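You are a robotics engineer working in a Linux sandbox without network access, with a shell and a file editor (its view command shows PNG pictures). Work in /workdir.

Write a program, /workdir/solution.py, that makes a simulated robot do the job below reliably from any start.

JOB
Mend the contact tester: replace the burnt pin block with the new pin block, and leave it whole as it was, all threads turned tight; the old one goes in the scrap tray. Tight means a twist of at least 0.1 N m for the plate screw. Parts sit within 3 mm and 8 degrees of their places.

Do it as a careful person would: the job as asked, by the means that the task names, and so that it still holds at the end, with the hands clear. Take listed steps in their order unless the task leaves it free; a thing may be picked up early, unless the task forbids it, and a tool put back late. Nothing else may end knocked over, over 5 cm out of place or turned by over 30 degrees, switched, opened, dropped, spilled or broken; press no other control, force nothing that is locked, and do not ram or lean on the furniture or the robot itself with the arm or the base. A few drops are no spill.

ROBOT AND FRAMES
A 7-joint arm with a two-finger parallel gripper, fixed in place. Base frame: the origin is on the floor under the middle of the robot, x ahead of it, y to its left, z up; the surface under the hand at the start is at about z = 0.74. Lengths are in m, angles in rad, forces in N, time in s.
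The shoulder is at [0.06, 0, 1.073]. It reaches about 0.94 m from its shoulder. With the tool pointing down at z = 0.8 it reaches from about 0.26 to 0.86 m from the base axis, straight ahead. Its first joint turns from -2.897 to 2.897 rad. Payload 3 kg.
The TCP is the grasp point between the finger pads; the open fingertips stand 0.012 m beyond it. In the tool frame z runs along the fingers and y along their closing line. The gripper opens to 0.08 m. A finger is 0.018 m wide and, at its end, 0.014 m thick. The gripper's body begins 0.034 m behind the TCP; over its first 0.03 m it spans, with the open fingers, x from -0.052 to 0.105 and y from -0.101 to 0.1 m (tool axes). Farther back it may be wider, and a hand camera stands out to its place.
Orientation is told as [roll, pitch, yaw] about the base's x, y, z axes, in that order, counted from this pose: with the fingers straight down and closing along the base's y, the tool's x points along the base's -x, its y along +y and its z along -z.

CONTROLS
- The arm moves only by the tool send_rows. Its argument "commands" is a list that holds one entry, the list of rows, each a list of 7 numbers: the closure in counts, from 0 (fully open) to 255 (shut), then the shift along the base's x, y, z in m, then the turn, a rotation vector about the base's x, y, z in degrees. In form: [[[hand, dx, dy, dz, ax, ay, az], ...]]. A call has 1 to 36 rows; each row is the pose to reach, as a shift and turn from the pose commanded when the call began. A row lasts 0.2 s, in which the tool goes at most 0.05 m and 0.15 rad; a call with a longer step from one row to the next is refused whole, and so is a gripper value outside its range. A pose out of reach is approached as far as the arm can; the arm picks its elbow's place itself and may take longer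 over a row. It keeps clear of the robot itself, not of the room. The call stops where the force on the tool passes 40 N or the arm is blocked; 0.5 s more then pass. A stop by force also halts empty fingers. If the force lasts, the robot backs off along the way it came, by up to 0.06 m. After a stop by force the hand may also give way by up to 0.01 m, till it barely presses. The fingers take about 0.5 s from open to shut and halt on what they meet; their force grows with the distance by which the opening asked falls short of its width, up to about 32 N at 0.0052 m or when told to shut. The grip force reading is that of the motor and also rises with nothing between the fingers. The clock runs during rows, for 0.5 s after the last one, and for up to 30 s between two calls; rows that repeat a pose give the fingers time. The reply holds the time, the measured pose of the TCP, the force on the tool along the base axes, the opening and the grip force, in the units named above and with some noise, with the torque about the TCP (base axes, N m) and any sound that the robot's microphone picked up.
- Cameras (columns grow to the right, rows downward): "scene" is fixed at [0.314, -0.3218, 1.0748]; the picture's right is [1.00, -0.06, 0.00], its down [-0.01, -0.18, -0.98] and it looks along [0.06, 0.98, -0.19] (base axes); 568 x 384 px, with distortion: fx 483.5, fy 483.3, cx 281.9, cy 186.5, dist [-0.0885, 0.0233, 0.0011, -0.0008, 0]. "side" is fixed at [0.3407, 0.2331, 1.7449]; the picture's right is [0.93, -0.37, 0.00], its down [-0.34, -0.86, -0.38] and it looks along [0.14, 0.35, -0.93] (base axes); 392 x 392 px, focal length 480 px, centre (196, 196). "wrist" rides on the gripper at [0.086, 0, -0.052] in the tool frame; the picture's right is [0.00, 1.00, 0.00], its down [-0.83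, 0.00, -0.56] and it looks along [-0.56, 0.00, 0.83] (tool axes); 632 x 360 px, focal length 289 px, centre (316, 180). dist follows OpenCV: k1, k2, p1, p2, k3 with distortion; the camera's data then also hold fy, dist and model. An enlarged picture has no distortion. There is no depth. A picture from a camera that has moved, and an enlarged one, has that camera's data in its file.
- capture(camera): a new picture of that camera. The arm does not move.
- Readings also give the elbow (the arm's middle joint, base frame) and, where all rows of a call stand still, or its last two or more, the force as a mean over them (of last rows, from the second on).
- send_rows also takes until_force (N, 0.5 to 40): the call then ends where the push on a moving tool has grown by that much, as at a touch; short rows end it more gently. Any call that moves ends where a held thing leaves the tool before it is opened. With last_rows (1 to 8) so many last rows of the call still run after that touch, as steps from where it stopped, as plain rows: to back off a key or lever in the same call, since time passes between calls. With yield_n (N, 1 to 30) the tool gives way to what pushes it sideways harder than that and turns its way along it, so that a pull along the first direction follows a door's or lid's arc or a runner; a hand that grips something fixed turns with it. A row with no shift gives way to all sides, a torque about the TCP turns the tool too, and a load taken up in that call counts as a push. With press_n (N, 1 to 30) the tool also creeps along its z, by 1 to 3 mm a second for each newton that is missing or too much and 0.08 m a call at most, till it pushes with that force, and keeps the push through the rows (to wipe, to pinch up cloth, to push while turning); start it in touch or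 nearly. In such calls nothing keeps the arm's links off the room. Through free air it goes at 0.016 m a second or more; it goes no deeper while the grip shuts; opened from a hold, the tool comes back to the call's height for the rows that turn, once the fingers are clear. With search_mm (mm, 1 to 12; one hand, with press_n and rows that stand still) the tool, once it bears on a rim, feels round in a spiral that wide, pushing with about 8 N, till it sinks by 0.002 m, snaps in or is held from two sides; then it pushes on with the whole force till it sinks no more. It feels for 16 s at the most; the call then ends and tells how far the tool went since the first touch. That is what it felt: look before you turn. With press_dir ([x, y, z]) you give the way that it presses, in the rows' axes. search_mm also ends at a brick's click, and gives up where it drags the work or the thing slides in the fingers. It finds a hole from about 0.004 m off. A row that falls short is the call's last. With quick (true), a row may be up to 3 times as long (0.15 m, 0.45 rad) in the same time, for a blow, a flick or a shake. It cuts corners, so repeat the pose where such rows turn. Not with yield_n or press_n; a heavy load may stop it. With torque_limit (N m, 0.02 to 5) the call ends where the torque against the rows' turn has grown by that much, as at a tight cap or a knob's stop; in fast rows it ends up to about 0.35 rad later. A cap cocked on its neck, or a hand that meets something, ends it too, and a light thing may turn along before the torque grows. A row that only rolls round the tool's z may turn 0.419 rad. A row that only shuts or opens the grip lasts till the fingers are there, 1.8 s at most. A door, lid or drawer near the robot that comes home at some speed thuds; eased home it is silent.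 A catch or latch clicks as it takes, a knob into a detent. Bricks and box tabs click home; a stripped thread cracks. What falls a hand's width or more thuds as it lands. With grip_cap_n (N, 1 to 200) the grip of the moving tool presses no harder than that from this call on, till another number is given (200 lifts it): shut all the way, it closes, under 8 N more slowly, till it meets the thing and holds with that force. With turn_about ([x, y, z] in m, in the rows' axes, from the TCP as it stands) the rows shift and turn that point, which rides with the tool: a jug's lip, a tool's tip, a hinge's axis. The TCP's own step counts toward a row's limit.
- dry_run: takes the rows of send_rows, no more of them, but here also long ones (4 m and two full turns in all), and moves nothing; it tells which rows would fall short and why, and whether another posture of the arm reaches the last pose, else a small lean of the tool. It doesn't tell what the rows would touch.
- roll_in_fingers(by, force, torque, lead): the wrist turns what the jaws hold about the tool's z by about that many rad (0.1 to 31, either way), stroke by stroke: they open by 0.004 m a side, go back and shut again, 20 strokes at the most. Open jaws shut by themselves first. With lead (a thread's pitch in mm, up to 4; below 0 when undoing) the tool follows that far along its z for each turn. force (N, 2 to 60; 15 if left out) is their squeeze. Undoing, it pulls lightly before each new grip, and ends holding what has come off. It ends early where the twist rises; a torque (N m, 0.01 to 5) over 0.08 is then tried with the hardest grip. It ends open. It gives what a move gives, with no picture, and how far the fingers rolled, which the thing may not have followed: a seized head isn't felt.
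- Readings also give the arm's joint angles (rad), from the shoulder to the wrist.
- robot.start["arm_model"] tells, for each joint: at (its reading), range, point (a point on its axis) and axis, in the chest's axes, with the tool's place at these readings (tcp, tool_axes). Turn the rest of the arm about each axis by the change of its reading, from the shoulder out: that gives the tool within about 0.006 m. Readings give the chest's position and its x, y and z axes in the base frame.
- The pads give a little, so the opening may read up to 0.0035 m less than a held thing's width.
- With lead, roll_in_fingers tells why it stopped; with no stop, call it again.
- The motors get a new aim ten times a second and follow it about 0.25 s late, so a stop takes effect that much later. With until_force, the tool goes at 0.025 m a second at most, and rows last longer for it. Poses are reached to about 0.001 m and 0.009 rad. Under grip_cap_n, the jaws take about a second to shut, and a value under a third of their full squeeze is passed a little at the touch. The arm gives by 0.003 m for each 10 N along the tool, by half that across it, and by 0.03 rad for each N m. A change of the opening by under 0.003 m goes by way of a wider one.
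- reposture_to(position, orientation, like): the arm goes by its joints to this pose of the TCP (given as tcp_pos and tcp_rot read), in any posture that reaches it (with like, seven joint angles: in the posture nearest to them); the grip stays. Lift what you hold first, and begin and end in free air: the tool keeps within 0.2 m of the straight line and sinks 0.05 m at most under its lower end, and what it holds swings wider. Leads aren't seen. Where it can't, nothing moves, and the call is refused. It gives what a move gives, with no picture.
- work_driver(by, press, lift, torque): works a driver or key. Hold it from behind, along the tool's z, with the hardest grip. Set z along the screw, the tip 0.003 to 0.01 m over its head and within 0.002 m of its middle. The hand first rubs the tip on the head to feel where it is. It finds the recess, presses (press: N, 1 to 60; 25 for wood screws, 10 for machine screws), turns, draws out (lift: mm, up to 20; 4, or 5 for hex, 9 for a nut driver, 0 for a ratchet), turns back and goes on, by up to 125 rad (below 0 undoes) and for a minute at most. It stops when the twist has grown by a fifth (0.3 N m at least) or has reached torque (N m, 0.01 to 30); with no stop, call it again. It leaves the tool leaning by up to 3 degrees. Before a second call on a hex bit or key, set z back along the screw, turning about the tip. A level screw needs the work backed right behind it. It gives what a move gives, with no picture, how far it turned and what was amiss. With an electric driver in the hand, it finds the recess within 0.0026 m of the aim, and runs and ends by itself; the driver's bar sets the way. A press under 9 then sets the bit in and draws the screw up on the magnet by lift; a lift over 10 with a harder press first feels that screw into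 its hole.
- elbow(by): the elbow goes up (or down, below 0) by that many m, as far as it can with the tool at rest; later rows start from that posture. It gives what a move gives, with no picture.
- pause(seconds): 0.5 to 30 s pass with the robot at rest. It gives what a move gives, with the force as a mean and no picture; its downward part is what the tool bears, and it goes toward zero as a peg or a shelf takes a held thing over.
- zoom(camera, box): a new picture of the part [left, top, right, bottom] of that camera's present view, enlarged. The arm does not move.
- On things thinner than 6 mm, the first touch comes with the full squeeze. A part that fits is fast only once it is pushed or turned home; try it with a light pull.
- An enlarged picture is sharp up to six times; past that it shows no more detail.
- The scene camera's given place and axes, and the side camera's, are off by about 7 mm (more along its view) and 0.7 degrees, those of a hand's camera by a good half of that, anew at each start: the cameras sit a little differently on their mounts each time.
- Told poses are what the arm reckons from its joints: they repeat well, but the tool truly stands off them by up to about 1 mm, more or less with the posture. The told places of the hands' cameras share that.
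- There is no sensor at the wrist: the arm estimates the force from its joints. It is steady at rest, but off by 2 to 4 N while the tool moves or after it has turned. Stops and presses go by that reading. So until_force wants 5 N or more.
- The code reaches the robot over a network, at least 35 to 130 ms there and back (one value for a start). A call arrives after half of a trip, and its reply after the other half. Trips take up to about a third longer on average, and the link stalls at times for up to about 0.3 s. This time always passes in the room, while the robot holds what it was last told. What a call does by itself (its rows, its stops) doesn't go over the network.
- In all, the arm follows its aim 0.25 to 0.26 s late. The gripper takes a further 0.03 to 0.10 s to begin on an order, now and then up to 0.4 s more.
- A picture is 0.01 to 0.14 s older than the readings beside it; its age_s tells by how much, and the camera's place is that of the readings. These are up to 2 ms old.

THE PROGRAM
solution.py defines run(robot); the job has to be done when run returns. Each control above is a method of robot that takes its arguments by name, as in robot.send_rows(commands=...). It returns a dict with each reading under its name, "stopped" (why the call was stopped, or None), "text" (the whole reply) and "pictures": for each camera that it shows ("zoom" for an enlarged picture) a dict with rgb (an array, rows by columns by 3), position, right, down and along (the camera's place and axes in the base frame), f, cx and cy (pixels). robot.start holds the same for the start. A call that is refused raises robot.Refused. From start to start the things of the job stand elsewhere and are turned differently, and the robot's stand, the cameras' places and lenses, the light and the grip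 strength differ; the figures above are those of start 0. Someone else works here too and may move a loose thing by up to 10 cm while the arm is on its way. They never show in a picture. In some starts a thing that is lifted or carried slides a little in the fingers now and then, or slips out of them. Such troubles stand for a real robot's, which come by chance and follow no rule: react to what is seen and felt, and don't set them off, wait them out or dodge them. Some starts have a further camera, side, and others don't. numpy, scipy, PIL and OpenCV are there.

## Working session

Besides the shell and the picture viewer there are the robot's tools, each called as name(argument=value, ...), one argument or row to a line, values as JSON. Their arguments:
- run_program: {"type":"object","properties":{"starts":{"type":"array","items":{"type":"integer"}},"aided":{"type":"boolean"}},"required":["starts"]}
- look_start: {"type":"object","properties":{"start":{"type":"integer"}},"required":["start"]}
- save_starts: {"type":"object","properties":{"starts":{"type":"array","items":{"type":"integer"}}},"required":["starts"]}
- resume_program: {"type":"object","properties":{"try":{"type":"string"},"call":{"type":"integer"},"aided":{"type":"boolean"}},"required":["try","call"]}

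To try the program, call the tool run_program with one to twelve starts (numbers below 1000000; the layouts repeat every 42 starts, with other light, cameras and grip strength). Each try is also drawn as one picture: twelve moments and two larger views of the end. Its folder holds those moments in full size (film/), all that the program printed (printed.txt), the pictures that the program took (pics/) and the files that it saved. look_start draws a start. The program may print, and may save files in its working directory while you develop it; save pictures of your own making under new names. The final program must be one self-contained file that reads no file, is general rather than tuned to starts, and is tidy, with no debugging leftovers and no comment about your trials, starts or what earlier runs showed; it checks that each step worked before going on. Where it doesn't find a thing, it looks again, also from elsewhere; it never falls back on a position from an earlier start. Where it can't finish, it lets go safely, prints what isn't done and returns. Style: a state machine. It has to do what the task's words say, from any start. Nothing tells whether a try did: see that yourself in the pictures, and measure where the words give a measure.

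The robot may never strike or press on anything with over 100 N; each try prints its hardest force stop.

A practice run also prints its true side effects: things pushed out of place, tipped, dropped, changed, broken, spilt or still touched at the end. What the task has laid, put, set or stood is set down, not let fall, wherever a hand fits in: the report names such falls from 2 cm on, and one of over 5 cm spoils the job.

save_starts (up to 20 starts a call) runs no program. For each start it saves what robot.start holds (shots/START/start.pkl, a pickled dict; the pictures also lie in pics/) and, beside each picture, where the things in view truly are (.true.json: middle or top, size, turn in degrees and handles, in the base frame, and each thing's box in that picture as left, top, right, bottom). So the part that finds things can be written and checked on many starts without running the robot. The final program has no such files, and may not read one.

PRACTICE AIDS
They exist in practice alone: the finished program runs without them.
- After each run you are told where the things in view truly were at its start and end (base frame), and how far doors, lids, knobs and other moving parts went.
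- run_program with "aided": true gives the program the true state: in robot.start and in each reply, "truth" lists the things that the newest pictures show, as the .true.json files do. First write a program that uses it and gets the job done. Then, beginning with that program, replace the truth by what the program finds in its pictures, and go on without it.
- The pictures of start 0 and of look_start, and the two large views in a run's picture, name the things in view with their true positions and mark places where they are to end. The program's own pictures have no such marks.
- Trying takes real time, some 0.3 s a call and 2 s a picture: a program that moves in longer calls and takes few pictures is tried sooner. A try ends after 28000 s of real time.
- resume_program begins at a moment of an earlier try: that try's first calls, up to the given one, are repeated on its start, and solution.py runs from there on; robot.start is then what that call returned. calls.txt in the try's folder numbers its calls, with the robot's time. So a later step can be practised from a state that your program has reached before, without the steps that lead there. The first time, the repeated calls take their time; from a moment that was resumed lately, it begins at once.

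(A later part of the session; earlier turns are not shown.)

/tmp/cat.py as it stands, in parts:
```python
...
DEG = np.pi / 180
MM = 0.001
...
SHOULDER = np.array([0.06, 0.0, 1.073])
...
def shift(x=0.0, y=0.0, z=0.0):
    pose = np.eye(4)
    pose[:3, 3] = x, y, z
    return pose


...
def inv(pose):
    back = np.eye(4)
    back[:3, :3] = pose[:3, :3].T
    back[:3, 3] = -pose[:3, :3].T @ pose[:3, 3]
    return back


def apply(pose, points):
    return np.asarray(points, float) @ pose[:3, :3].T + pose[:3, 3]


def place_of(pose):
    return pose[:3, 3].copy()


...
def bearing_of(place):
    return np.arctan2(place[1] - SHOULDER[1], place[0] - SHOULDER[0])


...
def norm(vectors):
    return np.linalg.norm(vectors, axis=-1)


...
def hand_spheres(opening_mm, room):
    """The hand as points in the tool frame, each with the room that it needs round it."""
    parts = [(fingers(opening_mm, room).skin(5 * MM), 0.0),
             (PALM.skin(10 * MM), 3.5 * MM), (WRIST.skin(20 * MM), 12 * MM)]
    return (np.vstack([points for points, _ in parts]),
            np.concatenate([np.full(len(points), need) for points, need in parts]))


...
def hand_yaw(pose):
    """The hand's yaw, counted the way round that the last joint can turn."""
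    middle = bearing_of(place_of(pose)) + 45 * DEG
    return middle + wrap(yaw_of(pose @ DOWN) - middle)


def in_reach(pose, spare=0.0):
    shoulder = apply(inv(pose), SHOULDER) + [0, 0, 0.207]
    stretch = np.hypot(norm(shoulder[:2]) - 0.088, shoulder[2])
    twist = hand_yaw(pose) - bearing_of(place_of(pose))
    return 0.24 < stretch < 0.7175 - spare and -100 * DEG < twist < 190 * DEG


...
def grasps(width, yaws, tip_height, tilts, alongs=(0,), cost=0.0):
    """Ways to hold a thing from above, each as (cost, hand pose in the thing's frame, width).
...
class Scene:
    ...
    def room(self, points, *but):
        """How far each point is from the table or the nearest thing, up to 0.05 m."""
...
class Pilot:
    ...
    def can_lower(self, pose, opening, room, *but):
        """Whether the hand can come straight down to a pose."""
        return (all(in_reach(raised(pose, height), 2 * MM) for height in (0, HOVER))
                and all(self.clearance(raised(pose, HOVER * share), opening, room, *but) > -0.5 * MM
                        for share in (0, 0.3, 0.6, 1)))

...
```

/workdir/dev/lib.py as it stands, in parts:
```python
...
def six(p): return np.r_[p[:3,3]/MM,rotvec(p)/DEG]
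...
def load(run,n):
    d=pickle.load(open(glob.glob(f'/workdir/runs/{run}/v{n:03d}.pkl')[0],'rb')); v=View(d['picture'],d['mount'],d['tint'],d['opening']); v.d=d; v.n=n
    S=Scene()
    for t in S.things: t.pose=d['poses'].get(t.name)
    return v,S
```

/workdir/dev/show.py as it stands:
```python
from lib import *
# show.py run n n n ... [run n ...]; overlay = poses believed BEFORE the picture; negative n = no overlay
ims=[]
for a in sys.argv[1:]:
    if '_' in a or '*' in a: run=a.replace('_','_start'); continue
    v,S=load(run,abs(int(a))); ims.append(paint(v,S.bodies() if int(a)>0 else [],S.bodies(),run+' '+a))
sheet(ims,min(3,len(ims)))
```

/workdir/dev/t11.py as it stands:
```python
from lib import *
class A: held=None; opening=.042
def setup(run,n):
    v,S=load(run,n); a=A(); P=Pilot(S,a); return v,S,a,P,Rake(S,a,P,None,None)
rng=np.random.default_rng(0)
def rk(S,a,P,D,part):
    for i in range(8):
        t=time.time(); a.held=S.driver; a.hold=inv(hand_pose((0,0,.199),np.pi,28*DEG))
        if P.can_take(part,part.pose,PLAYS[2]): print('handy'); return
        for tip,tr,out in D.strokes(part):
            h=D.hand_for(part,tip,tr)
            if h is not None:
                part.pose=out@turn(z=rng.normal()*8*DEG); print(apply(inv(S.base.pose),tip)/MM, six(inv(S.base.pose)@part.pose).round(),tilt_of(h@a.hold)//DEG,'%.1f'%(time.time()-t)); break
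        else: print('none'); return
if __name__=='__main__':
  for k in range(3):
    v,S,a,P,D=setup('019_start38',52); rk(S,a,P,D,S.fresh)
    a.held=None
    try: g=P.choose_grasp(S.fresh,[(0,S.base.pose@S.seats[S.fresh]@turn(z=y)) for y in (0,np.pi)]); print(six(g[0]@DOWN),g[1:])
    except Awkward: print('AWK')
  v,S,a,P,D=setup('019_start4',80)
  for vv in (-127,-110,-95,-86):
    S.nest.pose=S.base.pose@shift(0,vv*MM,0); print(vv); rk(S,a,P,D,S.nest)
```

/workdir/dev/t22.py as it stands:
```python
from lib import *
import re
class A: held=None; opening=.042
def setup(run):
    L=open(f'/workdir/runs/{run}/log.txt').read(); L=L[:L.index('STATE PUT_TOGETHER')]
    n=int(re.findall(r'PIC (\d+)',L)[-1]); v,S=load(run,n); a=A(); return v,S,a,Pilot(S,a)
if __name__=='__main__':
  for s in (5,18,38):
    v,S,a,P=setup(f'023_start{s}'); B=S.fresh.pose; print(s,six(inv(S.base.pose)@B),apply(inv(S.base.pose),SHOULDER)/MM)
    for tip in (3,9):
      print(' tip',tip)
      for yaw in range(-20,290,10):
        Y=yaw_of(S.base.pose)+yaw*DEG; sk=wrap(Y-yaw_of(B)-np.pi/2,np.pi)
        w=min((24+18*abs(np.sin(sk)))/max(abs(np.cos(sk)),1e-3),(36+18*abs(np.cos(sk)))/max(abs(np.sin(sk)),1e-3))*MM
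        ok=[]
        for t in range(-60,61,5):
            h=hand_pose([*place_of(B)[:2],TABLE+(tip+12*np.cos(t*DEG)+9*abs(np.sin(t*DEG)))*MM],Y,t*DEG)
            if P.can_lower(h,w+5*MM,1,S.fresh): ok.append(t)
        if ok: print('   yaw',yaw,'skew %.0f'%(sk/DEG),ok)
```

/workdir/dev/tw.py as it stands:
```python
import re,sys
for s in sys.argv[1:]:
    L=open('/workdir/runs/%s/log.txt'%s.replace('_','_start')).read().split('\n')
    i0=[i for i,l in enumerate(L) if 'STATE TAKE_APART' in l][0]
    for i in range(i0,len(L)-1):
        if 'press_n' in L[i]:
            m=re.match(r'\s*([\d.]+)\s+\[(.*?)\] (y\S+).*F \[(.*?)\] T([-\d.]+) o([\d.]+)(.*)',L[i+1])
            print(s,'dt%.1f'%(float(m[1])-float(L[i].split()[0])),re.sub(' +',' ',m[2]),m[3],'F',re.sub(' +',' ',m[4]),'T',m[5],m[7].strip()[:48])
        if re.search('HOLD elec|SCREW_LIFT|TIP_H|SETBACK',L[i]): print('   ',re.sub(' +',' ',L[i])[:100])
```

```bash
cd /workdir/dev; ../M 023_36 30 75 'PIC|RIGHT|STATE' | cut -c1-80; ../M 023_36 400 470 'PIC|HOLD'; cat > t23.py <<'E'
from t22 import *
for s in (5,18,38,7,34):
    v,S,a,P=setup(f'023_start{s}'); B=S.fresh.pose; print(s,six(inv(S.base.pose)@B))
    for tip in (17,22,27):
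      for yaw in (0,90,180,270):
       for al in (0,-5,5):
        ok=[t for t in range(-60,61,3) for c,g,w in grasps(6,(yaw,),tip,(t,),(al,)) if P.can_lower(B@g,w+14*MM,2.5,S.fresh)]
        if ok: print('   tip',tip,'yaw',yaw,al,ok)
E
python t23.py
```

```text
 32.5 PIC 9 f628 bias [-0.6 0. 0.1]
 34.9 PIC 10 f631 bias [-1. 0.3 -0.2]
 34.9 CALIBRATE => STATE FIND_NEW_BLOCK cpu2.2
 37.6 PIC 11 f289 bias [-0.6 0.2 -0. ]
 37.6 PIC 12 f988 bias [-0.6 0.3 -0.2]
 37.6 PIC 13 f289 bias [-0.5 0.4 -0.2]
 37.6 PIC 14 f1269 bias [-0.6 0.4 -0.2]
 46.2 PIC 15 f692 bias [-0.6 0.2 0.2]
 49.9 PIC 16 f662 bias [-0.8 0.2 0.1]
 55.1 PIC 17 f616 bias [-0.7 0.2 0.2]
 55.1 RIGHT_WAY_ROUND ('0.91', '[-72.7 -75.8 0.1] y116.5 l[ 0.4 -0.5]')
 55.1 FIND_NEW_BLOCK => STATE UNDO_SCREWS cpu4.1
 60.8 PIC 18 f289 bias [-0.8 0.2 -0.2]
 63.8 PIC 19 f289 bias [-1.2 0.6 -0.4]
 413.9 PIC 50 f513 bias [-0.7 0.4 0.3]
 419.2 PIC 51 f491 bias [-1.1 0.3 0.1]
 434.2 PIC 52 f427 bias [-0.6 0.3 0.4]
 434.2 HOLD new pin block [-0. -0. -0.4] [-0.1 -0.5 0. ] origin [-0.2 0. -0.4]
 449.2 PIC 53 f491 bias [-0.7 0.5 -0. ]
 453.4 PIC 54 f308 bias [-0.6 -0. 0.1]
 469.3 PIC 55 f289 bias [-0.9 0.4 0.3]
 469.3 HOLD keeper plate [-0.4 -0.2 0.3] [ 0.1 0.1 -0.1] origin [-0.3 -0.2 0.3]
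5 [ 58.63 118.57  -0.32  -0.11  -0.27  -9.45]
   tip 27 yaw 90 -5 [0]
   tip 27 yaw 270 -5 [0]
18 [-15.01  85.99  -0.01   0.57   1.38 134.08]
   tip 17 yaw 90 -5 [-24, -21, -18]
   tip 22 yaw 90 -5 [-36, -33, -30, -27, -24, -21, -18]
   tip 27 yaw 90 0 [-36, -33, -30, -27, -24, -21, -18, -15]
   tip 27 yaw 90 -5 [-42, -39, -36, -33, -30, -27, -24, -21, -18]
   tip 27 yaw 90 5 [-36, -33, -30, -27, -24, -21, -18, -15]
38 [  69.37  121.98    0.3    -0.9     0.53 -176.01]
7 [-202.86   84.07    0.02    1.72   -0.52   68.27]
   tip 17 yaw 0 0 [-21, -18, -15, -12, -9, -6, -3, 0, 3, 6, 9, 12, 15, 18, 21, 24, 27, 30, 33]
   tip 17 yaw 0 -5 [-21, -18, -15, -12, -9, -6, -3, 0, 3, 6, 9, 12, 15, 18, 21, 24, 27, 30, 33]
   tip 17 yaw 0 5 [-18, -15, -12, -9, -6, -3, 0, 3, 6, 9, 12, 15, 18, 21, 24, 27, 30, 33]
   tip 17 yaw 90 0 [-27, -24, -21, -18, -15, -12, -9, -6, -3, 0, 3, 6, 9, 12, 15]
   tip 17 yaw 90 -5 [-27, -24, -21, -18, -15, -12, -9, -6, -3, 0, 3, 6, 9, 12, 15]
   tip 17 yaw 90 5 [-24, -21, -18, -15, -12, -9, -6, -3, 0, 3, 6, 9, 12, 15]
   tip 17 yaw 180 0 [-57, -54, -51, -48, -45, -42, -39, -36, -33, -30, -27, -24, -21, -18, -15, -12, -9, -6, -3, 0, 3, 6, 9, 12, 15, 18, 21]
   tip 17 yaw 180 -5 [-57, -54, -51, -48, -45, -42, -39, -36, -33, -30, -27, -24, -21, -18, -15, -12, -9, -6, -3, 0, 3, 6, 9, 12, 15, 18, 21]
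   tip 17 yaw 180 5 [-54, -51, -48, -45, -42, -39, -36, -33, -30, -27, -24, -21, -18, -15, -12, -9, -6, -3, 0, 3, 6, 9, 12, 15, 18]
   tip 22 yaw 0 0 [-21, -18, -15, -12, -9, -6, -3, 0, 3, 6, 9, 12, 15, 18, 21, 24, 27, 30, 33, 36]
   tip 22 yaw 0 -5 [-21, -18, -15, -12, -9, -6, -3, 0, 3, 6, 9, 12, 15, 18, 21, 24, 27, 30, 33, 36]
   tip 22 yaw 0 5 [-18, -15, -12, -9, -6, -3, 0, 3, 6, 9, 12, 15, 18, 21, 24, 27, 30, 33, 36]
   tip 22 yaw 90 0 [-27, -24, -21, -18, -15, -12, -9, -6, -3, 0, 3, 6, 9, 12, 15, 18]
   tip 22 yaw 90 -5 [-27, -24, -21, -18, -15, -12, -9, -6, -3, 0, 3, 6, 9, 12, 15, 18]
   tip 22 yaw 90 5 [-27, -24, -21, -18, -15, -12, -9, -6, -3, 0, 3, 6, 9, 12, 15, 18]
   tip 22 yaw 180 0 [-60, -57, -54, -51, -48, -45, -42, -39, -36, -33, -30, -27, -24, -21, -18, -15, -12, -9, -6, -3, 0, 3, 6, 9, 12, 15, 18, 21]
   tip 22 yaw 180 -5 [-60, -57, -54, -51, -48, -45, -42, -39, -36, -33, -30, -27, -24, -21, -18, -15, -12, -9, -6, -3, 0, 3, 6, 9, 12, 15, 18, 21]
   tip 22 yaw 180 5 [-57, -54, -51, -48, -45, -42, -39, -36, -33, -30, -27, -24, -21, -18, -15, -12, -9, -6, -3, 0, 3, 6, 9, 12, 15, 18]
   tip 27 yaw 0 0 [-21, -18, -15, -12, -9, -6, -3, 0, 3, 6, 9, 12, 15, 18, 21, 24, 27, 30, 33, 36, 39]
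   tip 27 yaw 0 -5 [-21, -18, -15, -12, -9, -6, -3, 0, 3, 6, 9, 12, 15, 18, 21, 24, 27, 30, 33, 36, 39]
   tip 27 yaw 0 5 [-21, -18, -15, -12, -9, -6, -3, 0, 3, 6, 9, 12, 15, 18, 21, 24, 27, 30, 33, 36, 39]
   tip 27 yaw 90 0 [-27, -24, -21, -18, -15, -12, -9, -6, -3, 0, 3, 6, 9, 12, 15, 18]
   tip 27 yaw 90 -5 [-30, -27, -24, -21, -18, -15, -12, -9, -6, -3, 0, 3, 6, 9, 12, 15, 18]
   tip 27 yaw 90 5 [-27, -24, -21, -18, -15, -12, -9, -6, -3, 0, 3, 6, 9, 12, 15, 18]
   tip 27 yaw 180 0 [-60, -57, -54, -51, -48, -45, -42, -39, -36, -33, -30, -27, -24, -21, -18, -15, -12, -9, -6, -3, 0, 3, 6, 9, 12, 15, 18, 21]
   tip 27 yaw 180 -5 [-60, -57, -54, -51, -48, -45, -42, -39, -36, -33, -30, -27, -24, -21, -18, -15, -12, -9, -6, -3, 0, 3, 6, 9, 12, 15, 18, 21]
   tip 27 yaw 180 5 [-60, -57, -54, -51, -48, -45, -42, -39, -36, -33, -30, -27, -24, -21, -18, -15, -12, -9, -6, -3, 0, 3, 6, 9, 12, 15, 18, 21]
34 [  30.52   84.88    0.04    0.78   -0.09 -170.19]
   tip 17 yaw 90 0 [-27, -24, -21, -18, -15, -12, -9]
   tip 17 yaw 90 -5 [-27, -24, -21, -18, -15, -12]
   tip 17 yaw 90 5 [-27, -24, -21, -18, -15, -12, -9, -6]
   tip 17 yaw 270 0 [-6, -3, 0, 3, 6, 9, 12, 15]
   tip 17 yaw 270 -5 [-3, 0, 3, 6, 9, 12, 15]
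   tip 17 yaw 270 5 [-6, -3, 0, 3, 6, 9, 12, 15]
   tip 22 yaw 90 0 [-30, -27, -24, -21, -18, -15, -12, -9]
   tip 22 yaw 90 -5 [-30, -27, -24, -21, -18, -15, -12, -9]
   tip 22 yaw 90 5 [-30, -27, -24, -21, -18, -15, -12, -9, -6]
   tip 22 yaw 270 0 [-6, -3, 0, 3, 6, 9, 12, 15, 18]
   tip 22 yaw 270 -5 [-3, 0, 3, 6, 9, 12, 15, 18]
   tip 22 yaw 270 5 [-6, -3, 0, 3, 6, 9, 12, 15, 18]
   tip 27 yaw 90 0 [-36, -33, -30, -27, -24, -21, -18, -15, -12, -9, -6]
   tip 27 yaw 90 -5 [-36, -33, -30, -27, -24, -21, -18, -15, -12, -9]
   tip 27 yaw 90 5 [-36, -33, -30, -27, -24, -21, -18, -15, -12, -9, -6, -3]
   tip 27 yaw 270 0 [-6, -3, 0, 3, 6, 9, 12, 15, 18, 21]
   tip 27 yaw 270 -5 [-3, 0, 3, 6, 9, 12, 15, 18]
   tip 27 yaw 270 5 [-6, -3, 0, 3, 6, 9, 12, 15, 18, 21]
```

```bash
cd /workdir/dev; cat > t23.py <<'E'
from t22 import *
for s in (5,18,38):
    v,S,a,P=setup(f'023_start{s}'); B=S.fresh.pose; print(s,six(inv(S.base.pose)@B))
    for tip in (20,27):
      for yaw in range(0,360,10):
       for al in (0,):
        ok=[t for t in range(-60,61,3) for c,g,w in grasps(6,(yaw,),tip,(t,),(al,)) if P.can_lower(B@g,w+14*MM,2.5,S.fresh)]
        if ok: print('   tip',tip,'yaw',yaw,al,ok[0],ok[-1])
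    for off in (12,24):
     for tip,al in [(2,0),(7.5,0),(7.5,11),(7.5,-11),(10,12),(10,-12),(12,0),(12,-12),(12,12)]:
      for yaw in (90,270):
       for sg in (1,-1):
        ok=[t for t in range(-60,61,3) for c,g,w in grasps(6,(yaw,),tip,(t,),(al,)) if P.can_lower(B@shift(sg*off*MM)@g,80*MM,1,S.fresh)]
        if ok: print('   off',sg*off,'tip',tip,'yaw',yaw,al,ok[0],ok[-1])
E
python t23.py; python show.py 023_36 -15 -16 -17 -51 -52 -53
```

```text
5 [ 58.63 118.57  -0.32  -0.11  -0.27  -9.45]
   tip 20 yaw 20 0 6 36
   tip 20 yaw 30 0 6 33
   tip 20 yaw 40 0 3 15
   tip 20 yaw 50 0 3 18
   tip 20 yaw 60 0 6 18
   tip 20 yaw 120 0 3 18
   tip 20 yaw 130 0 3 21
   tip 20 yaw 140 0 3 9
   tip 20 yaw 150 0 3 3
   tip 20 yaw 200 0 -39 -6
   tip 20 yaw 210 0 -48 -6
   tip 20 yaw 220 0 -15 -3
   tip 20 yaw 230 0 -27 -3
   tip 20 yaw 240 0 -33 -6
   tip 20 yaw 250 0 -33 -18
   tip 27 yaw 20 0 6 39
   tip 27 yaw 30 0 3 36
   tip 27 yaw 40 0 3 21
   tip 27 yaw 50 0 3 21
   tip 27 yaw 60 0 3 21
   tip 27 yaw 70 0 3 18
   tip 27 yaw 80 0 3 18
   tip 27 yaw 120 0 3 21
   tip 27 yaw 130 0 3 24
   tip 27 yaw 140 0 3 12
   tip 27 yaw 150 0 3 6
   tip 27 yaw 160 0 6 6
   tip 27 yaw 170 0 6 6
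   tip 27 yaw 200 0 -48 -6
   tip 27 yaw 210 0 -57 -3
   tip 27 yaw 220 0 -24 -3
   tip 27 yaw 230 0 -33 -3
   tip 27 yaw 240 0 -39 -3
   tip 27 yaw 250 0 -39 -3
   tip 27 yaw 260 0 -39 -3
   off -12 tip 2 yaw 90 0 3 6
   off -12 tip 2 yaw 270 0 -18 -3
   off -12 tip 7.5 yaw 90 0 3 9
   off -12 tip 7.5 yaw 270 0 -24 -3
   off -12 tip 7.5 yaw 90 11 6 9
   off -12 tip 7.5 yaw 270 11 -30 -6
   off -12 tip 7.5 yaw 90 -11 0 9
   off -12 tip 7.5 yaw 270 -11 -24 0
   off -12 tip 10 yaw 90 12 6 9
   off -12 tip 10 yaw 270 12 -33 -6
   off -12 tip 10 yaw 90 -12 0 9
   off -12 tip 10 yaw 270 -12 -24 0
   off -12 tip 12 yaw 90 0 3 9
   off -12 tip 12 yaw 270 0 -27 -3
   off -12 tip 12 yaw 90 -12 0 9
   off -12 tip 12 yaw 270 -12 -27 0
   off -12 tip 12 yaw 90 12 6 9
   off -12 tip 12 yaw 270 12 -33 -6
   off -24 tip 2 yaw 90 0 3 6
   off -24 tip 2 yaw 270 0 -18 -3
   off -24 tip 7.5 yaw 90 0 3 9
   off -24 tip 7.5 yaw 270 0 -24 -3
   off -24 tip 7.5 yaw 90 11 9 9
   off -24 tip 7.5 yaw 270 11 -33 -9
   off -24 tip 7.5 yaw 90 -11 0 9
   off -24 tip 7.5 yaw 270 -11 -24 0
   off -24 tip 10 yaw 90 12 9 9
   off -24 tip 10 yaw 270 12 -36 -9
   off -24 tip 10 yaw 90 -12 0 9
   off -24 tip 10 yaw 270 -12 -24 0
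   off -24 tip 12 yaw 90 0 3 9
   off -24 tip 12 yaw 270 0 -27 -3
   off -24 tip 12 yaw 90 -12 0 9
   off -24 tip 12 yaw 270 -12 -27 0
   off -24 tip 12 yaw 90 12 9 9
   off -24 tip 12 yaw 270 12 -36 -9
18 [-15.01  85.99  -0.01   0.57   1.38 134.08]
   tip 20 yaw 100 0 -21 -15
   tip 20 yaw 110 0 -36 -12
   tip 20 yaw 120 0 -24 -12
   tip 20 yaw 130 0 -36 -12
   tip 20 yaw 140 0 -30 -9
   tip 20 yaw 150 0 -30 -9
   tip 20 yaw 300 0 12 18
   tip 20 yaw 310 0 12 18
   tip 20 yaw 320 0 9 18
   tip 20 yaw 330 0 9 15
   tip 20 yaw 340 0 12 15
   tip 27 yaw 80 0 -36 -24
   tip 27 yaw 90 0 -36 -15
   tip 27 yaw 100 0 -42 -12
   tip 27 yaw 110 0 -42 -12
   tip 27 yaw 120 0 -27 -12
   tip 27 yaw 130 0 -39 -9
   tip 27 yaw 140 0 -36 -9
   tip 27 yaw 150 0 -36 -9
   tip 27 yaw 260 0 24 24
   tip 27 yaw 300 0 12 21
   tip 27 yaw 310 0 9 21
   tip 27 yaw 320 0 9 21
   tip 27 yaw 330 0 9 21
   tip 27 yaw 340 0 9 18
38 [  69.37  121.98    0.3    -0.9     0.53 -176.01]
```

View /workdir/pics/a.png

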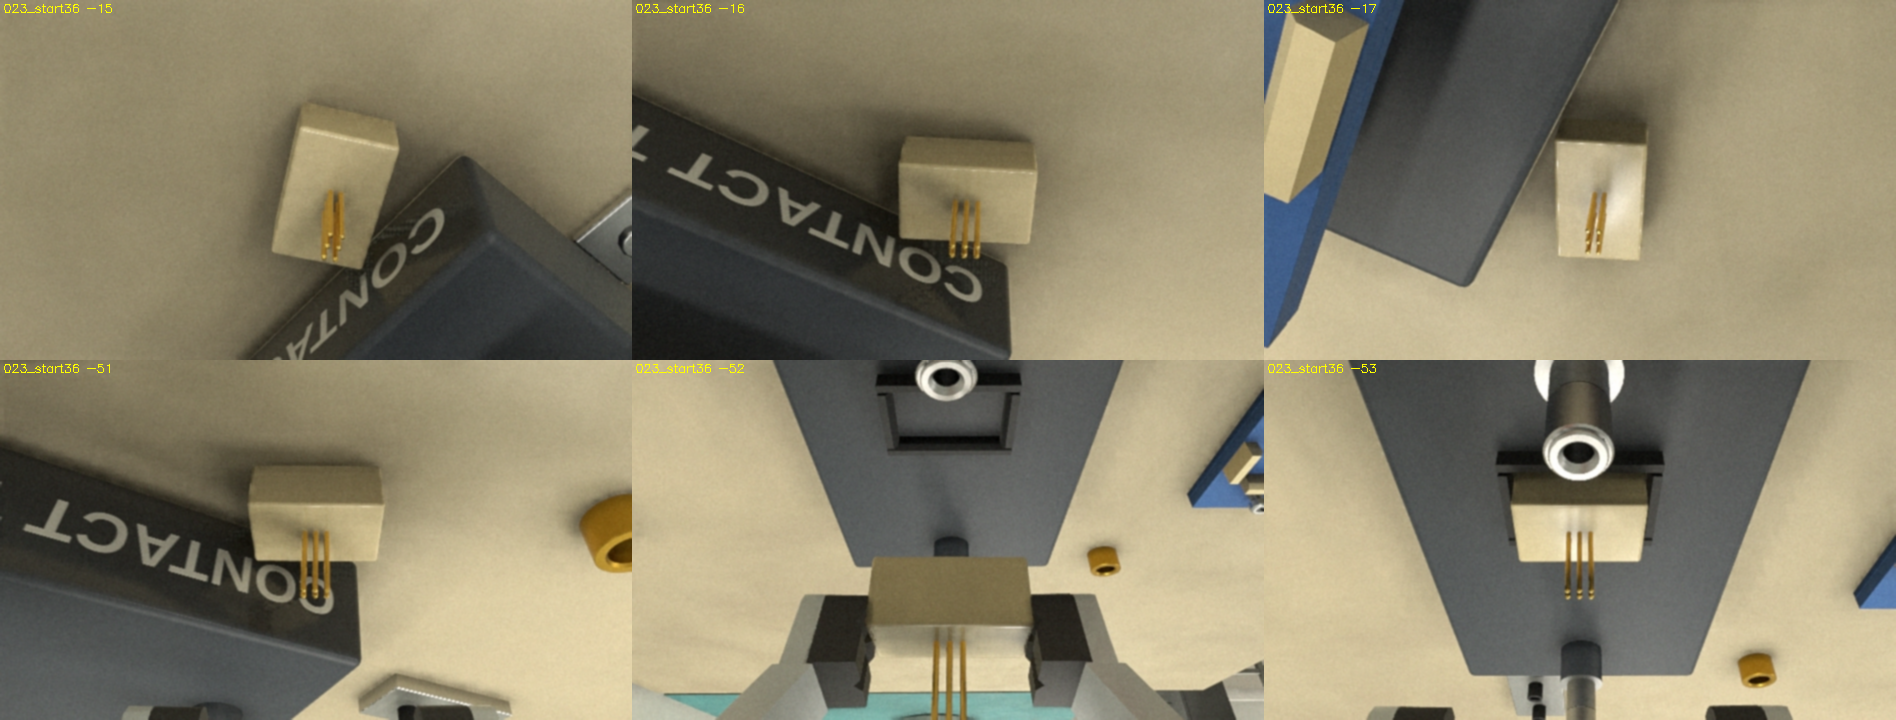

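```bash
cd /workdir/dev; cat > t23.py <<'E'
from t22 import *
v,S,a,P=setup(f'023_start38'); B=S.fresh.pose
def stretch(pose):
    sh=apply(inv(pose),SHOULDER)+[0,0,.207]; return np.hypot(norm(sh[:2])-.088,sh[2])
for yaw in (90,270):
  for t in range(-48,49,6):
    for c,g,w in grasps(6,(yaw,),9,(t,),(11,)):
        h=B@shift(24*MM)@g
        if stretch(h)>.74: continue
        pts,need=hand_spheres(80,1); r=S.room(apply(h,pts),S.fresh)-need; i=r.argmin()
        print(yaw,t,'stretch %.3f'%stretch(h),'twist',(hand_yaw(h)-bearing_of(place_of(h)))//DEG,'clear %.1f'%(r[i]/MM),pts[i]/MM,apply(inv(S.base.pose)@h,pts[i])/MM)
E
python t23.py; python - <<'E'
import pickle,numpy as np
np.set_printoptions(precision=3,suppress=True)
d=pickle.load(open('/workdir/shots/38/start.pkl','rb')); print(d['arm_model']); print({k:v for k,v in d.items() if k not in('pictures','arm_model','text')})
E
```

```text
90 -48 stretch 0.704 twist 177.0 clear -21.5 [-52.   16.  -55.5] [67.67 34.47 22.03]
90 -42 stretch 0.705 twist 177.0 clear -19.3 [-52.  -8. -47.] [43.34 38.72 24.17]
90 -36 stretch 0.709 twist 177.0 clear -12.2 [-52.  16. -47.] [67.33 40.75 31.32]
90 -30 stretch 0.717 twist 177.0 clear -5.5 [-28. 102. -60.] [152.36  61.97  60.95]
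90 -24 stretch 0.727 twist 177.0 clear -5.2 [-28. 102. -60.] [152.12  66.19  66.17]
270 24 stretch 0.727 twist -3.0 clear -22.9 [112. -14. -47.] [ 68.82 -10.95  20.56]
270 30 stretch 0.717 twist -3.0 clear -22.8 [103.   -14.   -56.25] [68.54 -6.85 20.68]
270 36 stretch 0.709 twist -3.0 clear -23.0 [ 85.    14.   -56.25] [39.51  6.67 19.5 ]
270 42 stretch 0.705 twist -3.0 clear -23.5 [ 90.   6. -76.] [48.61 -8.65 19.97]
270 48 stretch 0.704 twist -3.0 clear -31.1 [112. -14. -47.] [ 67.51   0.87 -28.44]
{'at': [0.09809, -0.62622, 0.00681, 2.67978, 0.00489, 1.08734, 0.10455], 'range': [[-2.86234, 2.86234], [-1.72788, 1.72788], [-2.86234, 2.86234], [0.10472, 3.03687], [-2.86234, 2.86234], [-0.57596, 3.12414], [-3.64774, 2.07694]], 'point': [[0.06, 0.0, 0.0], [0.06, 0.0, 0.0], [-0.1243, -0.0181, 0.256], [-0.0579, -0.011, 0.3044], [0.3186, 0.0277, 0.1992], [0.3186, 0.0277, 0.1992], [0.4062, 0.0367, 0.0923]], 'axis': [[0.0, 0.0, 1.0], [-0.0979, 0.9952, 0.0], [-0.5833, -0.0574, 0.8102], [-0.1035, 0.9946, -0.004], [0.8812, 0.0898, -0.4642], [-0.1012, 0.9949, 0.0004], [0.0008, 0.0004, -1.0]], 'slides': [False, False, False, False, False, False, False], 'tcp': [0.4063, 0.0367, -0.0077], 'tool_axes': [[-1.0, 0.0032, -0.0008], [0.0032, 1.0, 0.0004], [0.0008, 0.0004, -1.0]]}
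{'stopped': None, 'time_s': 0.0, 'tcp_pos': [0.4061, 0.0366, 1.0654], 'tcp_rot': [0.0, 0.0, -0.003], 'ft_force': [0.0, 0.0, 0.0], 'wrist_torque': [0.0, 0.0, 0.0], 'opening': 0.0799, 'grip_force': 0.0, 'joint angles': [0.098, -0.627, 0.007, 2.679, 0.005, 1.087, 0.105], 'elbow': [-0.058, -0.0109, 1.3769], 'chest position': [-0.0, 0.0001, 1.0731], 'chest axes': [[1.0, -0.0002, 0.0], [0.0002, 1.0, 0.0], [0.0, 0.0, 1.0]]}
```

```bash
cd /workdir; ./L 023_4 | awk '$1>290' | grep -v "FIT" | head -24; cat dev/t14.py
```

```text
 297.2 LOCATE ('[201.6 68.9 5.6] y-89.2 l[-1.6 1.3]', 'red', '[202.3 69.6 -0.4] y0.1 l[0. 0.]')
 297.2 SET_TO_DRIVE => STATE TAKE_APART cpu6.4
 300.9 CHOOSE_GRASP (array([-6. , 0. , 13.5]), (179.0), (0.0), (0.058, 0.07200000000000001))
 320.0 HOLD nest plate [-0.2 -0.1 0.4] [ 0. 0.1 -0.1] origin [-0.2 -0.1 0.4]
 327.3 LOWER ('nest plate', '[ -0.5 -189.8 -0.2] y0.0 l[-0.1 -0.1]')
 333.6 TAKE_APART => STATE TAKE_APART cpu1.5
 338.9 CHOOSE_GRASP (array([ 0. , 0. , 13.5]), (89.0), (0.0), (0.02, 0.034))
 353.3 SETBACK the first spacer is no longer in the fingers
 354.5 SETBACK the hand did not arrive (stopped in row 3: the held thing left the tool; the commanded pose is now the measured one)
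 365.5 RUN ('HUNT 0.64', '[ 50.9 -81.1 9.8] y114.3 l[-8.7 89.7]') cpu5.4
 384.7 RIGHT_WAY_ROUND ('0.84', '[ 65.1 -79.8 10.3] y76.8 l[ 8.7 -89.8]')
 389.7 SETBACK there is no way to take hold of the first spacer as it lies
 397.5 LOCATE ('[201.9 68.9 5.7] y-89.1 l[-1.6 1.3]', 'red', '[202.3 69.7 -0.4] y0.1 l[0. 0.]')
 397.5 CHOOSE_GRASP (array([ 0., 0., 199.]), (179.0), (32.0), (0.042, 0.056))
 471.2 RIGHT_WAY_ROUND ('0.08', '[ 65.5 -90.1 7.4] y99.2 l[ 14. -85.1]')
 471.2 RAKE_PART => STATE RAKE_PART cpu22.1
 484.8 RUN ('HUNT 0.10', '[ 198.1 -110. 23.4] y-158.2 l[-65.6 3.9]') cpu4.8
 517.7 RIGHT_WAY_ROUND ('0.09', '[ 51.9 -91.2 7.4] y-89.0 l[-1.3 87.4]')
 534.0 RIGHT_WAY_ROUND ('0.08', '[ 65. -90.3 10.2] y95.3 l[ 7.7 -82.6]')
 541.1 SETBACK the first spacer is not to be seen
 552.1 RUN ('HUNT 0.33', '[-60.8 -58.5 49.8] y8.8 l[114.6 -3.7]') cpu5.0
 571.1 RIGHT_WAY_ROUND ('0.12', '[-60.8 -71.1 44.8] y170.3 l[-68.5 -3.4]')
 599.7 RIGHT_WAY_ROUND ('0.10', '[ 50.5 -93.7 9.3] y92.8 l[-4.2 87.7]')
 615.9 RIGHT_WAY_ROUND ('0.09', '[ 49.6 -91.5 9.8] y-84.4 l[-8.7 88.4]')
from t11 import *
for run,n in (('019_start38',52),('019_start37',58)):
  for nm in ('fresh','spacer'):
    v,S,a,P,D=setup(run,n); part=S.fresh if nm=='fresh' else S.spacers[0]; seat=S.seats[part]
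    if nm=='spacer': S.keeper.pose=S.base.pose@S.seats[S.keeper]
    ways=[seat,part.reversals(seat)[0]] if nm=='spacer' else [seat]
    goals=[(0.,S.base.pose@w@turn(z=y)) for w in ways for y in np.arange(0,359*DEG,max(part.period,45*DEG))]
    rests=[*part.rests,part.resting(turn(x=25*DEG)),part.resting(turn(y=25*DEG))]
    fs=[(3*tilt_of(r),S.base.pose@shift(-.2,-.22,0)@turn(z=y)@r) for r in sorted(rests,key=tilt_of) for k in range(4) for y in np.arange(8)*np.pi/4]
    for ri,rest in list(enumerate(part.rests))[1:]:
        o=[]
        for yaw in range(10,360,45):
            part.pose=S.base.pose@flat(-.2,-.2,0,yaw*DEG)@rest; t=time.time()
            try: P.choose_grasp(part,goals); r='D'
            except Awkward:
                try: g=P.choose_grasp(part,fs); r='T%.0f'%(tilt_of(fs[P.choose_goal(part,g[0],g[1],fs)[1]][1])/DEG)
                except Awkward: r='X'
            o.append(r+'(%.0fs)'%(time.time()-t))
        print(run,nm,ri,*o)
```

```bash
cd /workdir; python dev/tw.py 023_35 | cut -c1-120 | grep -v "^023" | cut -c1-75 | head -40; python dev/tw.py 023_35 | grep "^023" | cut -c7-110| head -30; ./L 023_7 | awk '$1>330 && $1<420'; ./M 023_22 365 385 | cut -c1-130
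```

```text
     446.4 SETBACK the new pin block is no longer in the fingers
     691.3 HOLD electric driver [1.4 0.1 0.8] [-0. -0.6 -0. ] origin [-0.6 
     696.8 TIP_HEIGHT ('7.37', '[72.1 1.1 96.8] y-74.7 l[ 0.3 -0.2]', -0.15
     701.8 TIP_HEIGHT ('0.18', '[72.6 0.8 89.6] y-76.6 l[ 0. -0.1]', -0.06)
     704.3 TIP_HEIGHT ('-3.13', '[71.4 0.9 86.3] y-77.0 l[0.5 0. ]', -0.04)
     709.3 TIP_HEIGHT ('-9.53', '[71.7 2.1 79.9] y-78.3 l[ 0.3 -0.1]', -0.1
     713.7 TIP_HEIGHT ('-13.22', '[72.3 1.4 76.2] y-80.2 l[ 0.6 -0.3]', -0.
     715.2 TIP_HEIGHT ('-12.73', '[72.3 1.7 76.7] y-80.5 l[ 0.3 -0. ]', -0.
     716.6 TIP_HEIGHT ('-12.63', '[72.2 1.8 76.8] y-80.5 l[ 0.3 -0.2]', -0.
     720.0 SETBACK the screw did not come tight
     724.9 HOLD electric driver [ -1.9 -0. -13.7] [0. 0.4 0. ] origin [ -0.
     730.7 TIP_HEIGHT ('3.05', '[73.1 -2. 92.5] y-74.9 l[ 0.1 -0.1]', -0.05
     735.3 TIP_HEIGHT ('3.05', '[73.8 -0.9 92.5] y-77.0 l[ 0.1 -0.2]', -0.1
     737.1 SETBACK something holds the hand down
     741.9 HOLD electric driver [-0. -0. -0.6] [-0.1 0.3 -0. ] origin [ 1.1
     748.4 TIP_HEIGHT ('1.50', '[71.5 1.2 90.9] y-75.0 l[-0. 0.1]', 0.0) cp
     749.4 TIP_HEIGHT ('1.20', '[71.6 1.9 90.6] y-74.3 l[ 0.1 -0. ]', 0.03)
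     754.0 TIP_HEIGHT ('0.40', '[71.2 2.4 89.8] y-76.6 l[0.1 0.1]', 0.19) c
     754.7 SETBACK something holds the hand down
     759.7 HOLD electric driver [ 0.6 0. -0.1] [ 0. 0. -0.] origin [ 0.7 -0
     765.2 TIP_HEIGHT ('1.65', '[72.3 0.7 91. ] y-74.9 l[0.1 0.4]', -0.02) 
     766.5 TIP_HEIGHT ('1.75', '[72.1 0.9 91.1] y-74.2 l[0.1 0.4]', 0.03) c
     770.0 TIP_HEIGHT ('1.55', '[71.8 1.6 91. ] y-74.8 l[0.2 0.7]', -0.04) 
     771.9 TIP_HEIGHT ('1.85', '[71.6 2.4 91.3] y-74.5 l[0.5 0.5]', 0.02) c
     778.0 HOLD electric driver [0.6 0. 0. ] [-0. 0.4 -0. ] origin [2. 0.1 
     783.6 TIP_HEIGHT ('7.69', '[-72. 0.7 97.1] y-59.8 l[0.1 0. ]', -0.02) 
     789.4 TIP_HEIGHT ('0.79', '[-72.2 1. 90.2] y-61.7 l[ 0.2 -0.1]', 0.18)
     791.5 TIP_HEIGHT ('0.89', '[-71.9 0.2 90.3] y-62.1 l[0.1 0.1]', -0.04)
     793.8 TIP_HEIGHT ('0.69', '[-72. 0.8 90.1] y-62.7 l[-0.1 0.2]', 0.12) 
     795.7 TIP_HEIGHT ('1.29', '[-72.1 1.6 90.7] y-61.8 l[-0. 0.1]', 0.41) 
     804.1 HOLD electric driver [0.6 0. 0.2] [ 0. -0.2 -0. ] origin [ 0.1 -
     846.2 SCREW_LIFT 0.0004339987699830683 cpu0.2
     848.2 SCREW_LIFT 0.0006692945206749901 cpu0.2
 dt1.9  71.1 1.7 296.8 y105.3 F 0.8 0.3 2.  T -0.15 
 dt5.0  72. 2.4 289.6 y103.4 F -0.6 1.3 7.6 T -0.06 
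 dt2.5  71.2 0.8 286.3 y103.0 F  1. 1.3 -2.8 T -0.04 stopped in row 6: the torque grew by the amount 
 dt5.0  71.2 2.8 279.9 y101.6 F 1.5 2.9 4.4 T -0.12 
 dt4.4  71. 1. 276.2 y99.8 F  3.2 -0.3 -3.3 T -0.03 stopped in row 19: the force on the tool passed 
 dt1.5  72. 2.4 276.7 y99.5 F  0.6 -0.1 1.1 T -0.06 stopped in row 5: the force on the tool passed i
 dt1.4  71.3 2.4 276.8 y99.5 F -0.9 1. 2.5 T -0.22 stopped in row 5: the force on the tool passed i
 dt1.8  72.8 -2.4 278.8 y105.1 F -1.3 -3.3 1.9 T -0.05 
 dt4.6  73.3 -1.3 278.8 y102.9 F -1.4 0.3 10.1 T -0.10 
 dt1.8  71.9 1. 276.6 y104.9 F 0.1 1.4 1.  T 0.00 
 dt1.0  71.7 1.3 276.3 y105.6 F  1.7 1.6 -2.5 T 0.03 stopped in row 2: the torque grew by the amount 
 dt4.6  71.5 1.7 275.5 y103.4 F 1.6 1.5 6.7 T 0.19 
 dt1.8  73.7 0.7 276.6 y105.1 F -1.3 1.4 2.6 T -0.02 
 dt1.3  73.3 0.8 276.7 y105.8 F  0.4 2. -0.6 T 0.03 stopped in row 4: the torque grew by the amount 
 dt3.5  74. 1.4 276.5 y105.1 F  0.3 -0.3 -0.4 T -0.04 stopped in row 13: the force on the tool passed 
 dt1.9  73.1 1.2 276.8 y105.5 F  1. -1.7 6.  T 0.02 stopped in row 7: the torque grew by the amount 
 dt1.8 -72.4 1.2 282.7 y120.2 F -0.6 -2. 1.2 T -0.02 
 dt5.8 -72.9 1.1 275.8 y118.3 F -1.6 -2.5 9.  T 0.18 
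 dt2.1 -72. 0.6 275.9 y117.9 F -0.4 1. -1.3 T -0.04 stopped in row 6: the force on the tool passed i
 dt2.3 -71.8 1.8 275.7 y117.2 F -2.7 -0.7 -2.4 T 0.12 stopped in row 9: the force on the tool passed i
 dt1.9 -72.2 2.4 276.3 y118.1 F  0.6 -2.6 -1.3 T 0.41 stopped in row 6: the torque grew by the amount 
 334.2 FIT 43 second spacer 0.82 [ -19.7 -208.8 -1.2] y0.0 l[0. 0.]
 334.2 TAKE_APART => STATE TAKE_APART cpu1.0
 338.3 CHOOSE_GRASP (array([-4. , 0. , 13.2]), (179.0), (0.0), (0.04, 0.054))
 342.4 FIT 45 keeper plate 0.86 [ 0.7 -0.1 56. ] y0.0 l[0. 0.]
 361.6 FIT 46 keeper plate 0.80 [ 141.7 -210. 58.2] y179.8 l[ 0.1 -0.6]
 361.6 HOLD keeper plate [-1.1 -0.1 1.2] [0. 0.1 0.1] origin [-1.1 -0.1 1.2]
 368.9 LOWER ('keeper plate', '[ 139.6 -209.6 -0.7] y-180.0 l[ 0.3 -0. ]')
 374.8 FIT 47 keeper plate 1.00 [ 139.5 -203.6 -0.9] y178.2 l[0. 0.]
 374.8 SETBACK the keeper plate is not where it was set down
 380.0 CHOOSE_GRASP (array([-4. , 0. , 13.2]), (179.0), (0.0), (0.04, 0.054))
 384.0 FIT 49 keeper plate 0.98 [ 139.7 -203.6 -0.9] y178.2 l[0. 0.]
 398.3 FIT 50 keeper plate 0.82 [ 300.3 -270.1 59.4] y179.9 l[-0. -0.5]
 398.3 HOLD keeper plate [-0.5 -0.2 -0.7] [ 0. -0.5 0. ] origin [-0.6 -0.2 -0.6]
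 405.7 LOWER ('keeper plate', '[ 300.3 -269.5 -0.7] y179.9 l[-0. -0.4]')
 411.4 FIT 51 keeper plate 1.00 [ 299.9 -269.3 -0.9] y-180.0 l[0. 0.]
 411.4 TAKE_APART => STATE SCRAP_BURNT_BLOCK cpu1.1
 411.4 CHOOSE_GRASP (array([ 0. , 0. , 19.5]), (179.0), (0.0), (0.036000000000000004, 0.05))
 418.4 FIT 52 burnt pin block 0.68 [23.8 -0.3 40. ] y-0.2 l[0. 0.]
 366.9 [ 23.7 -0.4 118.9] y180.0 l[-0.1 0. ] F [-0.6 0.3 -0.2] T-0.01 o50.4 
 366.9 PIC 47 f551 bias [-0.5 -0.8 0.2]
 366.9 FIT 47 burnt pin block 0.65 [23.4 0.1 40. ] y-0.5 l[0. 0.]
 366.9 > [23.4 0.1 59.5] y179.5 l[0. 0.] 25 {'uf': 10} gap50
 372.7 [22.8 0.1 60. ] y179.5 l[-0.1 0.1] F [ 0.5 -0.2 1. ] T0.09 o50.4 
 372.7 > [23.2 0.1 59.6] y179.5 l[-0. 0.] 2 gap29
 373.9 [22.7 -0. 58.8] y179.5 l[-0.1 0.1] F [0.8 0.7 1. ] T0.09 o44.8 
 373.9 > [23.1 0.1 59.4] y179.5 l[-0. 0.] 2 gap50
 374.8 [22.5 0. 59.8] y179.5 l[-0.1 0.2] F [1.5 0.1 1.2] T0.08 o49.8 
 374.8 SETBACK the fingers did not close on the burnt pin block
 374.8 CHOOSE_GRASP (array([ 0. , 0. , 19.5]), (179.0), (0.0), (0.036000000000000004, 0.05))
 374.8 > [ 23.4 0.1 119.5] y179.5 l[0. 0.] 4 gap50
 376.6 [ 23.7 0.6 119.8] y179.5 l[-0.1 0.2] F [-0.3 0.2 -0.1] T0.03 o49.8 
 376.6 PIC 48 f554 bias [-0.3 -1.1 -0.1]
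 376.6 FIT 48 burnt pin block 0.60 [23.7 0. 40. ] y-0.4 l[0. 0.]
 376.6 > [23.7 0. 59.5] y179.6 l[0. 0.] 25 {'uf': 10} gap50
 382.4 [24.1 0. 59.5] y179.5 l[-0. -0.] F [1.1 0. 0.3] T0.13 o49.8 
 382.4 > [23.8 0. 59.5] y179.5 l[-0. -0.] 2 gap29
 384.0 [24.2 0.1 59.6] y179.5 l[-0. -0.] F [ 1. -0.1 0.4] T0.15 o35.2 
 384.0 > [23.9 0. 62.5] y179.5 l[-0. -0.] 5 {'uf': 12} gap29
```

```bash
cd /workdir/dev; cat > t23.py <<'E'
from t22 import *
v,S,a,P=setup(f'023_start38'); B=S.fresh.pose
g=list(grasps(6,(90,),9,(-30,),(11,)))[0][1]; h=B@g
pts,need=hand_spheres(80,1); print(len(pts))
for st in (1,10,60):
    t=time.time()
    for i in range(100): S.room(apply(h,pts[::st]),S.fresh)
    print(st,(time.time()-t)*10,'ms')
t=time.time()
for i in range(100): in_reach(h)
print((time.time()-t)*10,'ms')
E
python t23.py; cd ..; for s in 7 20 34 36 39 35 22 16; do ./L 023_$s 'SCREW_LIFT|FIT.*screw' | awk '/FIT/{s=$6} /LIFT/{printf "%.2f(%s) ", $3*1000, s}'; echo; done
```

```text
2476
1 2.9160308837890625 ms
10 1.0046982765197754 ms
60 0.5596256256103516 ms
0.021712779998779297 ms
-0.03(0.85) 0.35(0.65) 5.68(0.67) 6.31(0.70) -0.60(0.97) -0.96(0.80) 
-0.03(0.72) 0.41(0.80) 5.85(0.68) 6.52(0.70) -0.11(0.66) 0.12(0.66) 
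0.25(0.64) 0.40(0.68) 5.93(0.47) 6.26(0.65) 0.33(0.64) 0.12(0.70) 
0.02(0.70) 0.20(0.78) 5.80(0.70) 5.99(0.76) 0.21(0.72) 0.41(0.75) 
0.36(0.79) 0.41(0.66) 5.85(0.64) 6.03(0.68) 0.14(0.90) 0.29(0.77) 
0.37(0.56) 0.61(0.85) 7.90(0.68) 7.46(0.69) 0.43(0.58) 0.67(0.79) 
-0.02(0.76) 0.62(0.85) 6.76(0.69) 6.84(0.70) 0.70(0.67) 0.86(0.79) 
0.36(0.86) 0.38(0.71) 6.39(0.62) 6.46(0.66) 
```

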